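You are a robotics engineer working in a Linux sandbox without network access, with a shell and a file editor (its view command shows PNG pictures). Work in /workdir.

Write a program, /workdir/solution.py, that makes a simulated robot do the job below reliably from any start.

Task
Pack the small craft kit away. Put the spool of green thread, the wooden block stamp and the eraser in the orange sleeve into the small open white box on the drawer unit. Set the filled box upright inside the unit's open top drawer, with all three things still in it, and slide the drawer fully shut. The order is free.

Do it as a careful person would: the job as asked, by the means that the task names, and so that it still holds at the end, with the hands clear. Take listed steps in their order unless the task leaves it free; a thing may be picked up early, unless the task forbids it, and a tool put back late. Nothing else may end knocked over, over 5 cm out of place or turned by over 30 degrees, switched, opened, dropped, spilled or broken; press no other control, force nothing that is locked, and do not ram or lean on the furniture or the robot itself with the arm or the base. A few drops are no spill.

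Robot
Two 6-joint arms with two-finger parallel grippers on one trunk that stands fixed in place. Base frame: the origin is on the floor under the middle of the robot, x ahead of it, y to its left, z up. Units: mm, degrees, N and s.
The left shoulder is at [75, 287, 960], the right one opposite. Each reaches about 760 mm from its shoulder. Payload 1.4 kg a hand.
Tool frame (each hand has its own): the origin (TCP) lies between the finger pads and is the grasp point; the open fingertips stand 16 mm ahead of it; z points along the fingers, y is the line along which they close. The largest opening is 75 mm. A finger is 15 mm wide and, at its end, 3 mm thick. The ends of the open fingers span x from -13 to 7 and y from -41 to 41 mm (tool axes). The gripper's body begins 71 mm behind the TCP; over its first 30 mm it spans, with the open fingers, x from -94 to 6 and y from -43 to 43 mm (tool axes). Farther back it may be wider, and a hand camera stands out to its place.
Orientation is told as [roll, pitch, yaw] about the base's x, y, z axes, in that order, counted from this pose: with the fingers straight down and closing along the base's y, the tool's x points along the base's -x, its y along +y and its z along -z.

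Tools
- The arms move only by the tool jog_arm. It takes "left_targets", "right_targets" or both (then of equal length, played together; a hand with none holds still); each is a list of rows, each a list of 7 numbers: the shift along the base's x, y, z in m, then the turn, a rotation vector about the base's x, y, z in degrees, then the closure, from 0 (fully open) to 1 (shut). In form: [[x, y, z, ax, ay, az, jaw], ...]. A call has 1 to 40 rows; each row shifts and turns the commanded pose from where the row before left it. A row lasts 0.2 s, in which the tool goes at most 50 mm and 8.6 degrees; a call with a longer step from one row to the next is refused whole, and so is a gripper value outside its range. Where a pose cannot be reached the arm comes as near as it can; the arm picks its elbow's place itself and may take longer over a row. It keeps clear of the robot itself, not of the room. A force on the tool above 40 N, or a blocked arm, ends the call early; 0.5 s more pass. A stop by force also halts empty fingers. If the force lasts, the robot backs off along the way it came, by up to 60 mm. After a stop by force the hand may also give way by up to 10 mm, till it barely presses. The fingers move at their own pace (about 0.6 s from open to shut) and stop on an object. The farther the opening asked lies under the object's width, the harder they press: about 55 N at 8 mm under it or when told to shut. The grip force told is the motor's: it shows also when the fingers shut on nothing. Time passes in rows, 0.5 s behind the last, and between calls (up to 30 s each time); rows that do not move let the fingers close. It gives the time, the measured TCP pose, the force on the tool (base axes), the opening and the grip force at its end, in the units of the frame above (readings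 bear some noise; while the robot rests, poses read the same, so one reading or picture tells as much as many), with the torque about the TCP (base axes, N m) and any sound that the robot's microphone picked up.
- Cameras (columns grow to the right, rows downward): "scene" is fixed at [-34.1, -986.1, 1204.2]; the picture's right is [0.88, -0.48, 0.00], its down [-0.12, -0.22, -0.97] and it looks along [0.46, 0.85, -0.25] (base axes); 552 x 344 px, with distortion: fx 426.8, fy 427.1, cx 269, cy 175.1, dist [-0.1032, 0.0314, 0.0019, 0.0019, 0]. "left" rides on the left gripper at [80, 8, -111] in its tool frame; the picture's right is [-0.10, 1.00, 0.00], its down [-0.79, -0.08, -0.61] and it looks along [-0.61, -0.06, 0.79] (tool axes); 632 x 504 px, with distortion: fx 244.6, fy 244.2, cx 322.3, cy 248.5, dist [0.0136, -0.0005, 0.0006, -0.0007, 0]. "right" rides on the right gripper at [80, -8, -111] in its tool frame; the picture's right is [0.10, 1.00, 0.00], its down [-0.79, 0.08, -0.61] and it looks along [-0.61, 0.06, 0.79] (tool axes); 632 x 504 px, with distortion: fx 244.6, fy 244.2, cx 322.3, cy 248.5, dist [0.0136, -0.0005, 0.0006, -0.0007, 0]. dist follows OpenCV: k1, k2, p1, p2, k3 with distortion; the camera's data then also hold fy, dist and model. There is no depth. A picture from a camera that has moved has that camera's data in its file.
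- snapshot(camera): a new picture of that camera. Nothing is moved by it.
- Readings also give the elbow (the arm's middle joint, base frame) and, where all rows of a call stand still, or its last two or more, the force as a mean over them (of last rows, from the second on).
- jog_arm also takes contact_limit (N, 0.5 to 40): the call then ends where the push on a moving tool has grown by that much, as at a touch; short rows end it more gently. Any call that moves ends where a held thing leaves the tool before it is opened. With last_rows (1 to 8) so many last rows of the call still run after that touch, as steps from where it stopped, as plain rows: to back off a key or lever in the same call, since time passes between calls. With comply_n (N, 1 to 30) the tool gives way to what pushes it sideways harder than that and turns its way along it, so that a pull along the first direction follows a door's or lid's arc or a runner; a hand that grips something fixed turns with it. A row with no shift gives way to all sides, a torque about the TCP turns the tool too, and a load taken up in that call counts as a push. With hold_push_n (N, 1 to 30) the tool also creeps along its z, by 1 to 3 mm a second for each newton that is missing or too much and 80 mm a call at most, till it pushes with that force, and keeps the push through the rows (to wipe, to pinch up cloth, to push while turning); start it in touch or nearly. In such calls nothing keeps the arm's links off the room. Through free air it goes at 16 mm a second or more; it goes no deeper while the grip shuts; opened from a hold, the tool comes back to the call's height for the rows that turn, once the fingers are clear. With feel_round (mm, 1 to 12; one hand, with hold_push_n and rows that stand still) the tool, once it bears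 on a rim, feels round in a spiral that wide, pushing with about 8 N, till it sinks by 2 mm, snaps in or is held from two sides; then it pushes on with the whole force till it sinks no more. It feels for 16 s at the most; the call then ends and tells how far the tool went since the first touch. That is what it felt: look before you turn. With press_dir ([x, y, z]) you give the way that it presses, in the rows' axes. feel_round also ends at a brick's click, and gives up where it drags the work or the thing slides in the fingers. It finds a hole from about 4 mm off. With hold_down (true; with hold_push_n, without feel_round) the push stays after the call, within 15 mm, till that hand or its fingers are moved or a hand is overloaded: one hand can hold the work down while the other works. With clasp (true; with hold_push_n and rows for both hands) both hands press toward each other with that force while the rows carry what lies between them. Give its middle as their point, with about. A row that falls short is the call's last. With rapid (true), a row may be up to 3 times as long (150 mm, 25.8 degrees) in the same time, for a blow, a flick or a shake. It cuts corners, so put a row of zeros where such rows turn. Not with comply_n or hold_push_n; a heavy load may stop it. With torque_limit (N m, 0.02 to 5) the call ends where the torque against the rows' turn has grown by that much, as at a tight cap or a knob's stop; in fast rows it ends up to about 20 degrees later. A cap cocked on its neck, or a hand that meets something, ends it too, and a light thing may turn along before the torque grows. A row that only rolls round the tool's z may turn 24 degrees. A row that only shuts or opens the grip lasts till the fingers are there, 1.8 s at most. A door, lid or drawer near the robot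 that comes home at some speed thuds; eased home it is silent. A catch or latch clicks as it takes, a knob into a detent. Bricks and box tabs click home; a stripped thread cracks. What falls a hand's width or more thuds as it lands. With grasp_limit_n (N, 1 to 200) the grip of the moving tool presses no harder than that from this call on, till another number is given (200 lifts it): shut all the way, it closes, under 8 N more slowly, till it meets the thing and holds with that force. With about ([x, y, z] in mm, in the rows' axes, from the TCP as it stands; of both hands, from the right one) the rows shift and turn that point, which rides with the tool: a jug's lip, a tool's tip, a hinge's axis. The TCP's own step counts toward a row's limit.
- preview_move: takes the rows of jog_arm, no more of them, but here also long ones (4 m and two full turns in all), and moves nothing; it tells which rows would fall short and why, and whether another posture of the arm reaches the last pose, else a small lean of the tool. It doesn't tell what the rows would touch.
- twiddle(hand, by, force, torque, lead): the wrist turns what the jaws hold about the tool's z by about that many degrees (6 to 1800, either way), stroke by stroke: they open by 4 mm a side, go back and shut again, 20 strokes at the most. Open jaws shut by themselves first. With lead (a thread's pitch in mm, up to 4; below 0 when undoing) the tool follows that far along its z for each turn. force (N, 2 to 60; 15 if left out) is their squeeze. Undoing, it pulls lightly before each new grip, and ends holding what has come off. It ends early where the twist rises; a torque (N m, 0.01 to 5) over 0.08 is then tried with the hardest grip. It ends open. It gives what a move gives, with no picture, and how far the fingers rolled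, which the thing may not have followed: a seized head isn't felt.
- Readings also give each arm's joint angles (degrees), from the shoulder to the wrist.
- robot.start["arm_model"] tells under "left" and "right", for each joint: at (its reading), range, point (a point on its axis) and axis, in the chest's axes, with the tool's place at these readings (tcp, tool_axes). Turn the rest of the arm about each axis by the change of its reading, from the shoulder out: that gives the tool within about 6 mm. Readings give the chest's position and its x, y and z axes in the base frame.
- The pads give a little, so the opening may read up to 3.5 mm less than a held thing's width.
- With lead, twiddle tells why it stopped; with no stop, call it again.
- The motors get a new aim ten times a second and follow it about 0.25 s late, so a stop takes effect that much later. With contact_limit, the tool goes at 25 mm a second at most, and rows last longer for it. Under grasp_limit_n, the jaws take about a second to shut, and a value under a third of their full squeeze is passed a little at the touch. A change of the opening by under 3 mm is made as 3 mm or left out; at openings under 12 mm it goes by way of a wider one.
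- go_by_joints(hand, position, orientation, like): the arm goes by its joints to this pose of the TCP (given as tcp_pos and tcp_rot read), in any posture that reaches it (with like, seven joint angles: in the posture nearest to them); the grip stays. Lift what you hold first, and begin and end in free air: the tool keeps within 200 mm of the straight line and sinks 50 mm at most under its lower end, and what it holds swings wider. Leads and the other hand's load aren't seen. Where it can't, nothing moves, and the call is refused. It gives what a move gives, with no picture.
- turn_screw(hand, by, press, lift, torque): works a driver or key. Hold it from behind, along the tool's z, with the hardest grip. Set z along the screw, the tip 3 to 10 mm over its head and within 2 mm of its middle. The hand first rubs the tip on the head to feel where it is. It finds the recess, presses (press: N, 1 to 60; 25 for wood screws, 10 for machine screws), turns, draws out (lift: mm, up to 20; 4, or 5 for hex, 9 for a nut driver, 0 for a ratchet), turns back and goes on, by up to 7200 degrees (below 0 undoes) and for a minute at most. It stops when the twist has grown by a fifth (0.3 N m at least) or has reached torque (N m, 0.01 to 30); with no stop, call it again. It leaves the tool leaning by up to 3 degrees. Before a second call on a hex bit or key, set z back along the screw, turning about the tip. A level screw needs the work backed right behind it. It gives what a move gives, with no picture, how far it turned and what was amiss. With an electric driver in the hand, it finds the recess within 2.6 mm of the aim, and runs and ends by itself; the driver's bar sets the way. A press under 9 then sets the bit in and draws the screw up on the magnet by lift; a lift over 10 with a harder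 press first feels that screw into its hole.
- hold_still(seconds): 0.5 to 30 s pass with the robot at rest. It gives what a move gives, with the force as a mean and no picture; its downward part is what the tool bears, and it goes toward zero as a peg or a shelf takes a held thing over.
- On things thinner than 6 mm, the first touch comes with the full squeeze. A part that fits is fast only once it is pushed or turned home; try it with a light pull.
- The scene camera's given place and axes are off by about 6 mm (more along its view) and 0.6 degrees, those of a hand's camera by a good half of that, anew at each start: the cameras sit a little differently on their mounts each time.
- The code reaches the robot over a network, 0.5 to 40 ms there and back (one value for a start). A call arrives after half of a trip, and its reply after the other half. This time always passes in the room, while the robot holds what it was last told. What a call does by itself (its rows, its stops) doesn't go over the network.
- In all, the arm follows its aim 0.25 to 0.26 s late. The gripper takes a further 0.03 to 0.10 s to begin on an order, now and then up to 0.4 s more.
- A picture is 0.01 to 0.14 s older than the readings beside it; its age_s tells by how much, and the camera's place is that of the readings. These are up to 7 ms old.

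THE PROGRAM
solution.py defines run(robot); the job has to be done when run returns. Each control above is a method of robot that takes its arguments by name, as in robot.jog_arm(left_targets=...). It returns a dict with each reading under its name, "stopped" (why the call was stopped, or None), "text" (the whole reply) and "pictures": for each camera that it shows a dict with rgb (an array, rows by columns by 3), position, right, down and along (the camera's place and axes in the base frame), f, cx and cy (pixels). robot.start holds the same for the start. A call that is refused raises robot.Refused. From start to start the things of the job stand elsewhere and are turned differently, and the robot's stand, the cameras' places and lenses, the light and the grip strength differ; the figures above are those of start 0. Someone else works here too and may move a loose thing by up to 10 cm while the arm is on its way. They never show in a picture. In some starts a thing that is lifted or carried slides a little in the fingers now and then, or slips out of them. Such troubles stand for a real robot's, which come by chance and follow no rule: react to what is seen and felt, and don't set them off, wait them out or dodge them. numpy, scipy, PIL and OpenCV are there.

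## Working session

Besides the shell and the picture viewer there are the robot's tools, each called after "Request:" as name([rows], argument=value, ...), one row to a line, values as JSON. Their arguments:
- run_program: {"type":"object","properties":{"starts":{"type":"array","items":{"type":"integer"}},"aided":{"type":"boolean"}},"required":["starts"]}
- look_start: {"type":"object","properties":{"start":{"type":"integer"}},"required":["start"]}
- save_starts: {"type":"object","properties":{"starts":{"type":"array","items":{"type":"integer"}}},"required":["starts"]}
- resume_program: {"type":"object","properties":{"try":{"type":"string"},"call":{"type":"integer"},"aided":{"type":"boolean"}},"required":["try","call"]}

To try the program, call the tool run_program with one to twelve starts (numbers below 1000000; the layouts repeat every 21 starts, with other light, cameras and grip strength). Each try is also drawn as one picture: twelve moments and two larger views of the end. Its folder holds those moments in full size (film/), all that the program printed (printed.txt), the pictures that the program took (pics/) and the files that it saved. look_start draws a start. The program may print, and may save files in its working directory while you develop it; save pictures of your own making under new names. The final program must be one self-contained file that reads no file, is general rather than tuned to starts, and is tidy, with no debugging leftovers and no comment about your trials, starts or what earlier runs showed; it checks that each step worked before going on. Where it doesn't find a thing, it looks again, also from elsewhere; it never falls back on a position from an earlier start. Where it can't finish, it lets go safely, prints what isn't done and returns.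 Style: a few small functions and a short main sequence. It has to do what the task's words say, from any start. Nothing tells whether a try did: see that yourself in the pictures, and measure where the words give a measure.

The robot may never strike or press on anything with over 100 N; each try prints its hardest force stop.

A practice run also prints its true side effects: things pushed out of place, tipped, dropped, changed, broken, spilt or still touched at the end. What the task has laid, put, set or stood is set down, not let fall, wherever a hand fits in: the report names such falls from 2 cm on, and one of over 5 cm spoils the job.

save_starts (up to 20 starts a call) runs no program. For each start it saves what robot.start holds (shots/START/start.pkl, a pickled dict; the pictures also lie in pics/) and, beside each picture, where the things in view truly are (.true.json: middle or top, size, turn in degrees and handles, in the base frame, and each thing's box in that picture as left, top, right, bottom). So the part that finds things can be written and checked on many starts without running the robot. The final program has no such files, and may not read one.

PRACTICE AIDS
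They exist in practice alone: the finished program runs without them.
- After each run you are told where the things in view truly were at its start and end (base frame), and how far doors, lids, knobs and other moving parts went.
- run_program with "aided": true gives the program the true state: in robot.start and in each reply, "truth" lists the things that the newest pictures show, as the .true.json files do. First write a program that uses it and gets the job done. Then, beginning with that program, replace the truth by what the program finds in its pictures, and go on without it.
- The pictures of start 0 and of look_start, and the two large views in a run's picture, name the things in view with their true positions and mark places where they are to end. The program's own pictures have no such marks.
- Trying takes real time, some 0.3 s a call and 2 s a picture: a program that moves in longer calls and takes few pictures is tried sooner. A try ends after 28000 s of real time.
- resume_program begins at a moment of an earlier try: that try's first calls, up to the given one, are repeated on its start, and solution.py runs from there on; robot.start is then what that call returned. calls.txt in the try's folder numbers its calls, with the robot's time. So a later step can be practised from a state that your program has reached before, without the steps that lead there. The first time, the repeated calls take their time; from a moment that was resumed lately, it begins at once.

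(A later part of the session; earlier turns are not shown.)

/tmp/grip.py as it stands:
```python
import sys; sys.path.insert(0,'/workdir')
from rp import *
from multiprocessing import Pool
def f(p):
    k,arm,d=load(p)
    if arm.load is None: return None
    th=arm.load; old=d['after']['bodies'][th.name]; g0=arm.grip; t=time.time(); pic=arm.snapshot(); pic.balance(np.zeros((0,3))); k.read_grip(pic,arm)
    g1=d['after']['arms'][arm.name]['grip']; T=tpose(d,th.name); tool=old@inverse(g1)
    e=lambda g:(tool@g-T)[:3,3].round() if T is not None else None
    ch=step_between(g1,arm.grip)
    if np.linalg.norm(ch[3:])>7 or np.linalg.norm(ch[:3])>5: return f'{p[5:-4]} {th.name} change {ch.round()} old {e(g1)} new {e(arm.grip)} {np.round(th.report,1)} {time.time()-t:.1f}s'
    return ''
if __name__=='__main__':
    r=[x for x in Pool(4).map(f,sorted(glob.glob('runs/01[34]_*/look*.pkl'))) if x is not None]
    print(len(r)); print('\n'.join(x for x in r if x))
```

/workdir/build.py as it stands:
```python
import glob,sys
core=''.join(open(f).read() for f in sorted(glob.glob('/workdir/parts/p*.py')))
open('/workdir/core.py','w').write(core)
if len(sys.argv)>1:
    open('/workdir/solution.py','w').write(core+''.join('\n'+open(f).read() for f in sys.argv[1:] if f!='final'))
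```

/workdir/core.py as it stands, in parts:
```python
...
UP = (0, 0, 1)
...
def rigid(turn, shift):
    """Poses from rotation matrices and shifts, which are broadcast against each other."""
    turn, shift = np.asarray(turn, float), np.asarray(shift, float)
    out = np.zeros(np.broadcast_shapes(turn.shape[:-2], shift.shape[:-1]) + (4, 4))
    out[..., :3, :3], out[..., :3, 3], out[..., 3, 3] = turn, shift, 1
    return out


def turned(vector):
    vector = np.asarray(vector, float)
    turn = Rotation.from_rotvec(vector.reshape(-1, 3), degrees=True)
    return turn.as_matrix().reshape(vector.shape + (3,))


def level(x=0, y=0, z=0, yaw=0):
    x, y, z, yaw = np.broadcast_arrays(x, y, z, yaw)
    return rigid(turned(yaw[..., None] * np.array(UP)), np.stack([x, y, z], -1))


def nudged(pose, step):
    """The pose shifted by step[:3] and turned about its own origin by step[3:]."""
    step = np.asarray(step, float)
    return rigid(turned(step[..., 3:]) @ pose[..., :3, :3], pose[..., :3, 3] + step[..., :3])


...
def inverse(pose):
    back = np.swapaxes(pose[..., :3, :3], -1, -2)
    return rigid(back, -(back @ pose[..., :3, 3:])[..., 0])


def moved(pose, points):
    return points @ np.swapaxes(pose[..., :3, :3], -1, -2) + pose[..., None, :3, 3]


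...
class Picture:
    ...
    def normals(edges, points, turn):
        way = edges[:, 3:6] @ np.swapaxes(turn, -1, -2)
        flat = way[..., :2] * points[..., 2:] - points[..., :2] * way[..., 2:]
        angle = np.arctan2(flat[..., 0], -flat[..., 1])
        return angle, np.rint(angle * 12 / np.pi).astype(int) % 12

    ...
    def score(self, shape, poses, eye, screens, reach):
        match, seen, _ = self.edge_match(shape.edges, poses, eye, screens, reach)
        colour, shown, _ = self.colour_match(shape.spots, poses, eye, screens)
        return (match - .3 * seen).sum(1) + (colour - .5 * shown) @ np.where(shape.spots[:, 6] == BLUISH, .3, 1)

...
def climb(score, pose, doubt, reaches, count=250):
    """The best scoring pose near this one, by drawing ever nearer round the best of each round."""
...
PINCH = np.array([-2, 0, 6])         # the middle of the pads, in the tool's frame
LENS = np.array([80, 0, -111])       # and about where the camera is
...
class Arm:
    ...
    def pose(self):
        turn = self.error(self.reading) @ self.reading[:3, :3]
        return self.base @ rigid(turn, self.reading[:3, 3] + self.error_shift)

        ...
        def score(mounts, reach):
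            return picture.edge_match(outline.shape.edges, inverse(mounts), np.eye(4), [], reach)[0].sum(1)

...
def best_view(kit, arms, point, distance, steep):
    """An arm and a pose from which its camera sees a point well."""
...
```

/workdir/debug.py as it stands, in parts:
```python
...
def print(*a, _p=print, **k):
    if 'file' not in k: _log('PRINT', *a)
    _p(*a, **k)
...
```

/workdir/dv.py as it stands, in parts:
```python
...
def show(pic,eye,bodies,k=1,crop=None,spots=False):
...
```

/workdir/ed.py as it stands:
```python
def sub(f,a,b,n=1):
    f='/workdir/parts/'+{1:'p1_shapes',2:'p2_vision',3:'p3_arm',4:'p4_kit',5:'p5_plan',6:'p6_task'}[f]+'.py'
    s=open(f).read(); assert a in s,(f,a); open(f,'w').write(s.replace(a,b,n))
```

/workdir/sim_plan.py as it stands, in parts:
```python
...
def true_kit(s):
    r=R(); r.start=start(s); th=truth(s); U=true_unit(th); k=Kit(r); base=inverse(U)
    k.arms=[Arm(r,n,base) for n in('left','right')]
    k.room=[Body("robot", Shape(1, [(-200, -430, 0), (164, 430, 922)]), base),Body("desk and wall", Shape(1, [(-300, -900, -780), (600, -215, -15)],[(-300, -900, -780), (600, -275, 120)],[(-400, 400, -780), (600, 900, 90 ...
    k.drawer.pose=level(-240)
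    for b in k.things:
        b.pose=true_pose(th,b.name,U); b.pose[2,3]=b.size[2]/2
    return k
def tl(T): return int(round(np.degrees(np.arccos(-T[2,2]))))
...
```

View /workdir/viz/a.png

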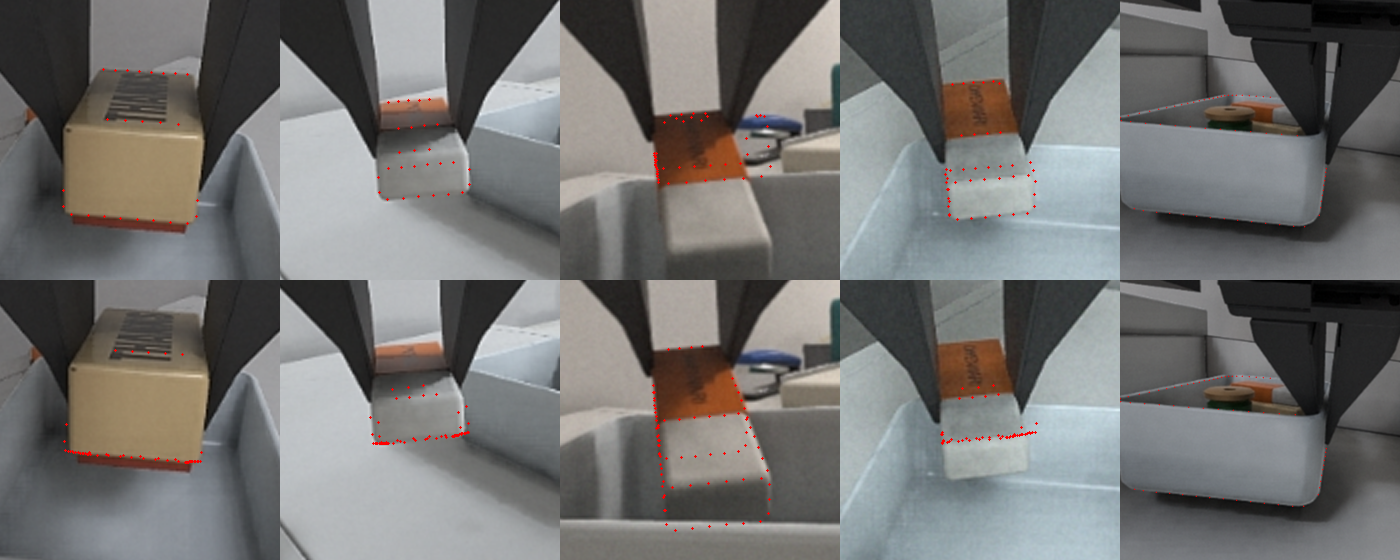

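```bash
cd /workdir && python - <<'E'
from ed import sub
sub(2,'''        angle = np.arctan2(flat[..., 0], -flat[..., 1])
        return angle, np.rint(angle * 12 / np.pi).astype(int) % 12
''','''        angle = np.arctan2(flat[..., 0], -flat[..., 1])
        broadside = np.hypot(flat[..., 0], flat[..., 1]) / np.maximum(points[..., 2], 1)
        return angle, np.rint(angle * 12 / np.pi).astype(int) % 12, np.minimum(1.6 * broadside, 1)
''')
sub(2,'''        _, way = self.normals(edges, points, (inverse(eye) @ poses)[:, :3, :3])
        return np.exp(-.5 * (self.to_edge[way, y, x] / reach) ** 2) * seen, seen, facing
''','''        _, way, weight = self.normals(edges, points, (inverse(eye) @ poses)[:, :3, :3])
        return np.exp(-.5 * (self.to_edge[way, y, x] / reach) ** 2) * seen * weight, seen * weight, facing * weight
''')
sub(2,'angle, way = self.normals','angle, way, _ = self.normals')
sub(2,'''    def normals(edges, points, turn):
''','''    def normals(edges, points, turn):
        """The edges' normals in the picture, as angles and as twelfths, and how fully they show."""
''')
E
time python /tmp/grip.py
```

```text
138
013_start11/look07 box change [-6. -1. -6. -1. -8. -1.] old [4. 4. 3.] new [ 2.  3. 11.] [0.8 0.7 0.7] 3.3s
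013_start11/look16 eraser change [ -6.   1.  -3.  -0. -14.  -2.] old [ 2. -1. -6.] new [ 4. -0.  0.] [0.8 0.7 0.5] 2.4s
013_start11/look26 spool change [ -7.   1.   7.  -1. -25.   0.] old [ 6.  3. -0.] new [14.  7.  2.] [0.6 0.9 0.7] 2.8s
013_start11/look27 spool change [ 0.  0.  1.  1. 16. -2.] old [7. 2. 1.] new [ 8.  3. -0.] [0.6 0.9 0.7] 2.4s
013_start3/look28 spool change [ 1. -0. -0.  0. 20. -0.] old [3. 1. 2.] new [2. 1. 2.] [0.6 0.9 0.6] 1.2s
014_start105/look09 box change [12. -2.  5. -1. 14. -3.] old [ 0. -1.  3.] new [ -0.  -4. -10.] [0.7 0.6 0.8] 4.0s
014_start105/look10 box change [14. -1.  3.  0. 14. -1.] old [ 3. -2.  1.] new [ -1.  -5. -12.] [0.7 0.6 0.8] 2.5s
014_start106/look05 box change [-10.   1.  -7.   1. -12.  -0.] old [ 4.  2. -1.] new [ 4.  2. 12.] [0.7 0.6 0.6] 3.4s
014_start106/look09 eraser change [  7.   0.  11.   0. -26.  -1.] old [-0.  2. 12.] new [ 3. -1. -1.] [0.7 0.9 0.9] 1.6s
014_start112/look04 box change [-5.  1. -4. -0. -7.  2.] old [ 5.  0. -4.] new [4. 2. 2.] [0.8 0.7 0.6] 3.2s
014_start112/look35 box change [13.  0.  3. -0. 13. -0.] old [ 7. -1.  2.] new [  3.  -1. -11.] [0.7 0.6 0.8] 4.3s
014_start112/look40 spool change [-0. -0. -2.  1.  8. -2.] old [4. 2. 0.] new [3. 1. 2.] [0.7 1.  0.6] 3.2s
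014_start113/look09 spool change [  1.   3.   0.   1. -10.  -0.] old [ 7. -2.  2.] new [5. 0. 1.] [0.6 0.9 0.6] 2.6s
014_start113/look15 eraser change [-0.  0.  0. -0. -8. -1.] old [ 2. -2. -5.] new [ 2. -1. -5.] [0.7 0.6 0.7] 2.2s
014_start117/look16 stamp change [ 5.  2. -6. -2. -0. -2.] old None new None [0.7 0.9 0.6] 1.1s
014_start117/look37 stamp change [ -5.   1.  -3.   0. -13.   0.] old None new None [0.8 0.9 0.5] 2.3s
014_start117/look42 box change [-12.   2. -10.  -2. -16.  -1.] old None new None [0.7 0.6 0.7] 2.3s
014_start117/look43 box change [11. -0.  4. -1. 12. -1.] old None new None [0.7 0.6 0.8] 2.9s
014_start117/look65 box change [-8. -1. -5.  1. -9.  0.] old [1. 1. 3.] new [-1.  0. 13.] [0.7 0.6 0.6] 3.5s
014_start121/look33 eraser change [ -1.  -1.  -2.  -1. -13.   0.] old [ 2. -2. -2.] new [ 1. -1. -0.] [0.7 0.9 0.8] 0.9s
014_start121/look39 eraser change [ -2.   1.  -1.  -3. -10.  -2.] old [ 4. -5. -1.] new [ 4. -3.  1.] [0.6 0.3 0.6] 0.8s
014_start122/look30 spool change [ -0.  -0.  -1.  -1. -19.   1.] old [1. 1. 1.] new [1. 1. 1.] [0.6 0.9 0.6] 2.0s
014_start122/look36 eraser change [ 4.  3.  1. -1.  7. -2.] old [-2. -6.  4.] new [-5. -4. -0.] [0.3 0.2 0.5] 1.5s
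real	1m36.017s
user	2m59.390s
sys	0m4.678s
```

```bash
cd /workdir && python - <<'E'
from ed import sub
sub(4,'''        swivels = rigid(turned(np.outer((0, 15, -15, 30, -30, 45, -45), (0, 1, 0))), PINCH) @ level(*-PINCH)
        grips = np.array([climb(score, start, (4, 2, 4, 2.5, 7, 2.5), (6, 5, 4, 3, 2, 2, 1.5, 1.5, 1.2), 200)
                          for start in swivels @ arm.grip])
        grip = grips[(score(grips, 1.5) + 6 * np.eye(7)[0]).argmax()]
''','''        swivels = rigid(turned(np.outer((0, 20, -20, 40, -40), (0, 1, 0))), PINCH) @ level(*-PINCH)
        grips = np.array([climb(score, start, (4, 2, 4, 2.5, 7, 2.5), (6, 5, 4, 3, 2, 2, 1.5, 1.5, 1.2), 200)
                          for start in swivels @ arm.grip])
        scores = score(grips, 1.5)
        grip = grips[scores.argmax() if scores.max() > 1.3 * scores[0] + 8 else 0]
''')
E
time python /tmp/grip.py; python sim_plan.py
```

```text
138
013_start11/look07 box change [-5. -1. -6. -1. -8. -1.] old [4. 4. 3.] new [ 1.  3. 11.] [0.8 0.7 0.7] 3.1s
013_start11/look16 eraser change [ -5.   1.  -5.  -1. -14.  -1.] old [ 2. -1. -6.] new [ 2. -1.  1.] [0.8 0.7 0.5] 2.2s
013_start3/look28 spool change [ 2. -0.  1. -1. 11.  0.] old [3. 1. 2.] new [3. 1. 0.] [0.6 1.  0.7] 1.3s
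014_start106/look09 eraser change [  8.   0.  10.  -1. -26.  -0.] old [-0.  2. 12.] new [ 2. -0. -1.] [0.7 0.9 0.9] 2.0s
014_start106/look32 stamp change [-1. -0.  5.  1.  1. -1.] old [6. 3. 8.] new [ 7. -1.  4.] [0.6 0.6 0.5] 1.0s
014_start112/look35 box change [12. -2.  3. -1. 12. -2.] old [ 7. -1.  2.] new [  3.  -3. -10.] [0.6 0.5 0.8] 2.9s
014_start113/look15 eraser change [-1.  0.  0. -0. -8. -1.] old [ 2. -2. -5.] new [ 2. -1. -5.] [0.7 0.6 0.7] 1.8s
014_start117/look16 stamp change [ 4.  2. -5. -2. -0. -2.] old None new None [0.7 0.9 0.6] 2.0s
014_start117/look37 stamp change [ -5.   1.  -3.   0. -13.  -0.] old None new None [0.8 0.9 0.5] 2.3s
014_start117/look58 eraser change [ -5.  -0.  -3.  -3. -13.   0.] old None new None [0.5 0.3 0.6] 1.5s
014_start121/look33 eraser change [ -2.  -1.  -1.  -0. -13.   0.] old [ 2. -2. -2.] new [ 1. -3. -0.] [0.8 0.9 0.8] 1.3s
014_start121/look39 eraser change [ -2.   1.  -1.  -3. -10.  -2.] old [ 4. -5. -1.] new [ 4. -3.  1.] [0.7 0.4 0.5] 0.7s
014_start122/look17 stamp change [-8. -0. -4.  0. 16. -1.] old [ 6.  5. -1.] new [8. 7. 7.] [0.6 0.6 0.4] 1.5s
014_start122/look36 eraser change [ 4.  3.  1. -1.  7. -2.] old [-2. -6.  4.] new [-5. -4. -0.] [0.1 0.  0.5] 0.8s
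0 box>rer[l60 w3 g-8 c11 73,85] spo>box[r50 w28 g-1 c9 -30,-18] sta>box[l40 w32 g-1 c6 24,0] era>box[l55 w22 g-1 c10 st 24,0] box>wer[l30 w3 g0 c12 -100,-15] 5s
1 box>rer[l55 w3 g-2 c28 73,17] spo>box[r60 w28 g-1 c8 24,-6] sta>rer[l65 w32 g-7 c10 40,130] box>rer[l55 w3 g-1 c15 73,-17] sta>box[l40 w32 g-1 c6 -30,-0] era>box[l60 w22 g-2 c7 st -26,-0] box>wer[l50 w3 g-4 c26 -136,-60] 7s
2 spo>box[l55 w28 g-1 c9 30,0] sta>box[l25 w32 g0 c9 -24,-0] era>box[l25 w22 g0 c9 st -24,-0] box>wer[l25 w3 g0 c10 -124,-45] 4s
3 DRAG-spo sta>rer[r50 w32 g-4 c10 40,-152] spo>box[r60 w28 g-6 c7 30,24] sta>box[r40 w32 g-1 c8 -18,0] era>box[l60 w22 g-1 c9 st -19,4] box>wer[l35 w3 g-1 c13 -112,-45] 6s
4 box>rer[r50 w3 g-1 c27 73,0] sta>box[r45 w32 g-7 c5 24,0] spo>box[r55 w28 g-1 c9 -36,6] era>rer[l50 w22 g-4 c10 40,130] era>box[r55 w22 g-1 c10 st 20,0] box>wer[r40 w3 g-1 c16 -100,45] 4s
5 sta>box[l40 w32 g-1 c6 -24,-12] spo>box[l30 w28 g0 c9 30,6] era>box[l40 w22 g-0 c10 st -20,-11] box>wer[l25 w3 g-2 c14 -124,-45] 3s
6 era>box[l5 w62 g-6 c9 0,-24] spo>box[l50 w28 g-1 c11 6,18] sta>box[l30 w54 g-4 c10 st 0,-24] box>wer[l40 w3 g-0 c18 -112,-30] 3s
7 box>rer[r60 w3 g-3 c28 73,34] sta>rer[r65 w32 g-2 c9 40,-109] era>rer[l45 w22 g-0 c10 40,152] sta>box[r60 w32 g-6 c2 +12 12,12] spo>rer[r55 w28 g-1 c11 40,-65] era>box[l60 w22 g-2 c10 st 8,11] spo>box[r50 w28 g-1 c2 +6 -36,-18] box>wer[l55 w3 g-5 c18 -136,-45] 8s
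8 sta>box[r40 w32 g-1 c6 24,-0] spo>box[r55 w28 g-1 c10 -36,0] era>box[r45 w22 g-0 c10 st 24,-0] box>wer[r40 w3 g-0 c16 -112,30] 4s
9 box>rer[r55 w3 g-4 c18 73,34] spo>box[r40 w28 g-0 c12 -36,0] sta>box[r25 w32 g-2 c9 24,0] era>box[r55 w22 g-2 c10 st 20,0] box>wer[r35 w3 g-0 c26 -136,60] 7s
10 spo>box[l55 w28 g-1 c9 30,-18] sta>box[l25 w32 g0 c9 -24,6] era>box[l25 w22 g0 c9 st -20,5] box>wer[l25 w3 g-1 c10 -112,-15] 4s
11 DRAG-spo box>rer[r50 w3 g-1 c15 193,-119] sta>rer[r40 w32 g-0 c10 40,-152] era>rer[l50 w22 g-1 c10 40,-43] sta>box[r50 w32 g-1 c3 18,-6] era>box[r60 w22 g-1 c9 st 18,-6] spo>box[r55 w28 g-1 c6 +6 -30,0] box>wer[r50 w3 g-3 c19 -112,45] 8s
12 DRAG-box DRAG-spo box>rer[l60 w3 g-3 c9 133,51] sta>rer[r60 w32 g-1 c10 40,-22] era>rer[l40 w62 g-6 c10 40,152] spo>rer[r55 w28 g-1 c13 40,87] spo>box[l50 w28 g-1 c8 +6 -24,-6] sta>box[l60 w32 g-2 c3 +36 24,-18] box>rer[l50 w3 g-8 c32 73,17] era>rer[r60 w22 g-1 c10 40,-152] era>box[l65 w22 g-9 c5 +36 24,24] box>wer[r50 w3 g-3 c19 -112,45] 13s
13 box>rer[r40 w3 g-0 c27 73,34] sta>box[r40 w32 g-0 c9 12,-6] spo>box[r55 w28 g-2 c8 -36,0] era>rer[l50 w62 g-6 c10 40,152] era>box[r35 w22 g-2 c10 st 12,-2] box>wer[r40 w3 g-0 c12 -112,-30] 4s
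14 spo>box[l45 w28 g-0 c12 36,-6] sta>box[l25 w32 g0 c9 -24,0] era>box[l25 w22 g0 c9 st -24,0] box>wer[l25 w3 g0 c26 -136,-30] 4s
15 spo>box[l30 w28 g0 c11 -36,-6] sta>box[l25 w32 g0 c9 24,0] era>box[l25 w22 g0 c9 st 24,0] box>wer[l25 w3 g0 c9 -100,0] 4s
16 DRAG-spo spo>box[r50 w28 g-1 c9 -30,18] box>rer[r50 w3 g-2 c27 173,-51] sta>rer[r30 w54 g-4 c10 40,-152] era>rer[l50 w62 g-6 c10 40,-65] sta>box[r50 w32 g-6 c3 24,-0] era>box[r50 w22 g-1 c10 st 24,-0] box>wer[r55 w3 g-3 c17 -88,45] 5s
17 box>rer[l25 w3 g0 c27 73,0] spo>box[r55 w28 g-1 c10 -30,-6] sta>box[r25 w32 g-5 c9 24,0] DRAG-era era>rer[l60 w22 g-5 c10 40,-130] era>box[r25 w22 g0 c9 st 24,0] box>wer[r30 w3 g-1 c16 -100,30] 7s
18 sta>box[l50 w32 g-4 c4 24,-18] era>box[l50 w22 g-2 c10 st 20,-17] spo>box[r45 w28 g-1 c5 -30,6] box>wer[r40 w3 g-3 c9 -112,45] 4s
19 spo>box[l50 w28 g-1 c9 30,18] sta>box[l30 w32 g0 c7 -18,-0] era>box[l30 w22 g0 c9 st -17,-4] box>wer[l50 w3 g-2 c19 -112,-45] 4s
20 box>rer[r55 w3 g-1 c16 73,0] spo>box[r55 w28 g-1 c10 30,6] sta>box[r25 w32 g0 c9 -24,-0] era>box[l30 w22 g0 c10 st -24,-0] box>wer[r25 w3 g0 c14 -124,30] 7s
real	1m21.060s
user	2m34.450s
sys	0m4.293s
```

```bash
cd /workdir && python - <<'E'
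from ed import sub
sub(1,'''def squared(pose):
    """The pose without its lean: the axis that is nearest to upright is made so."""
    up = np.argmax(abs(pose[2, :3]))
    lean = np.cross(pose[:3, up] * np.sign(pose[2, up]), UP)
    return nudged(pose, np.r_[0, 0, 0, np.degrees(lean) / np.sinc(np.arcsin(np.linalg.norm(lean)) / np.pi)])
''','''def turn_about(pivot, vector):
    return rigid(turned(vector), pivot) @ level(*-pivot)


def squared(pose, pivot):
    """The pose without its lean: the axis that is nearest to upright is made so."""
    up = np.argmax(abs(pose[2, :3]))
    lean = np.cross(pose[:3, up] * np.sign(pose[2, up]), UP)
    return turn_about(pivot, np.degrees(lean) / np.sinc(np.arcsin(np.linalg.norm(lean)) / np.pi)) @ pose
''')
sub(4,'''rigid(turned(np.outer((0, 20, -20, 40, -40), (0, 1, 0))), PINCH) @ level(*-PINCH)''','''turn_about(PINCH, np.outer((0, 20, -20, 40, -40), (0, 1, 0)))''')
sub(5,'pose = squared(thing.pose)','pose = squared(thing.pose, np.zeros(3))')
sub(5,'level(*pinch[k], skew[k]) @ level(*-pinch[k]) @ thing.pose','turn_about(pinch[k], (0, 0, skew[k])) @ thing.pose')
sub(3,'''    def raised(self''','''    def load_set_down(self):
        """The pose that the load would take on a level floor, where it swivels between the pads."""
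        return squared(self.pose @ self.grip, moved(self.pose, PINCH[None])[0])

    def raised(self''')
sub(6,'squared(arm.pose @ arm.grip))\n    arm.load = None','arm.load_set_down())\n    arm.load = None')
sub(6,'inverse(arm.pose) @ squared(arm.pose @ arm.grip))','inverse(arm.pose) @ arm.load_set_down())')
E
python build.py debug.py; python sim_plan.py 2; cat > /tmp/t.py <<'E'
import sys; sys.path.insert(0,'/workdir')
from sim_plan import *
for s in 0,2,12,17:
    k=true_kit(s)
    for b in k.things:
        a,T=best_view(k,k.arms,b.pose[:3,3],250,20); print(s,b.name,a.name,tl(T),(moved(T,LENS[None])[0]-b.pose[:3,3]).round())
E
python /tmp/t.py
```

```text
2 era>box[l25 w22 g0 c9 -24,-0] spo>box[l55 w28 g-1 c10 24,-18] sta>box[l30 w32 g0 c9 st -23,4] box>wer[l25 w3 g-2 c14 -124,-30] 4s
0 box right 50 [-201.  -89.  119.]
0 stamp right 25 [-134.  -65.  201.]
0 eraser left 40 [-189.   51.  156.]
0 spool right 40 [-188.  -55.  156.]
2 box left 20 [-121.   49.  213.]
2 stamp left 20 [-94.  91. 213.]
2 eraser left 20 [-130.   18.  213.]
2 spool left 40 [-193.  115.  179.]
12 box left 55 [-217.   74.  100.]
12 stamp right 25 [-165.  -46.  231.]
12 eraser left 35 [-167.   70.  172.]
12 spool right 50 [-241.  -77.  137.]
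17 box left 25 [-133.   67.  201.]
17 stamp right 20 [-128.  -25.  213.]
17 eraser right 45 [-181. -103.  138.]
17 spool right 45 [-200.  -58.  138.]
```

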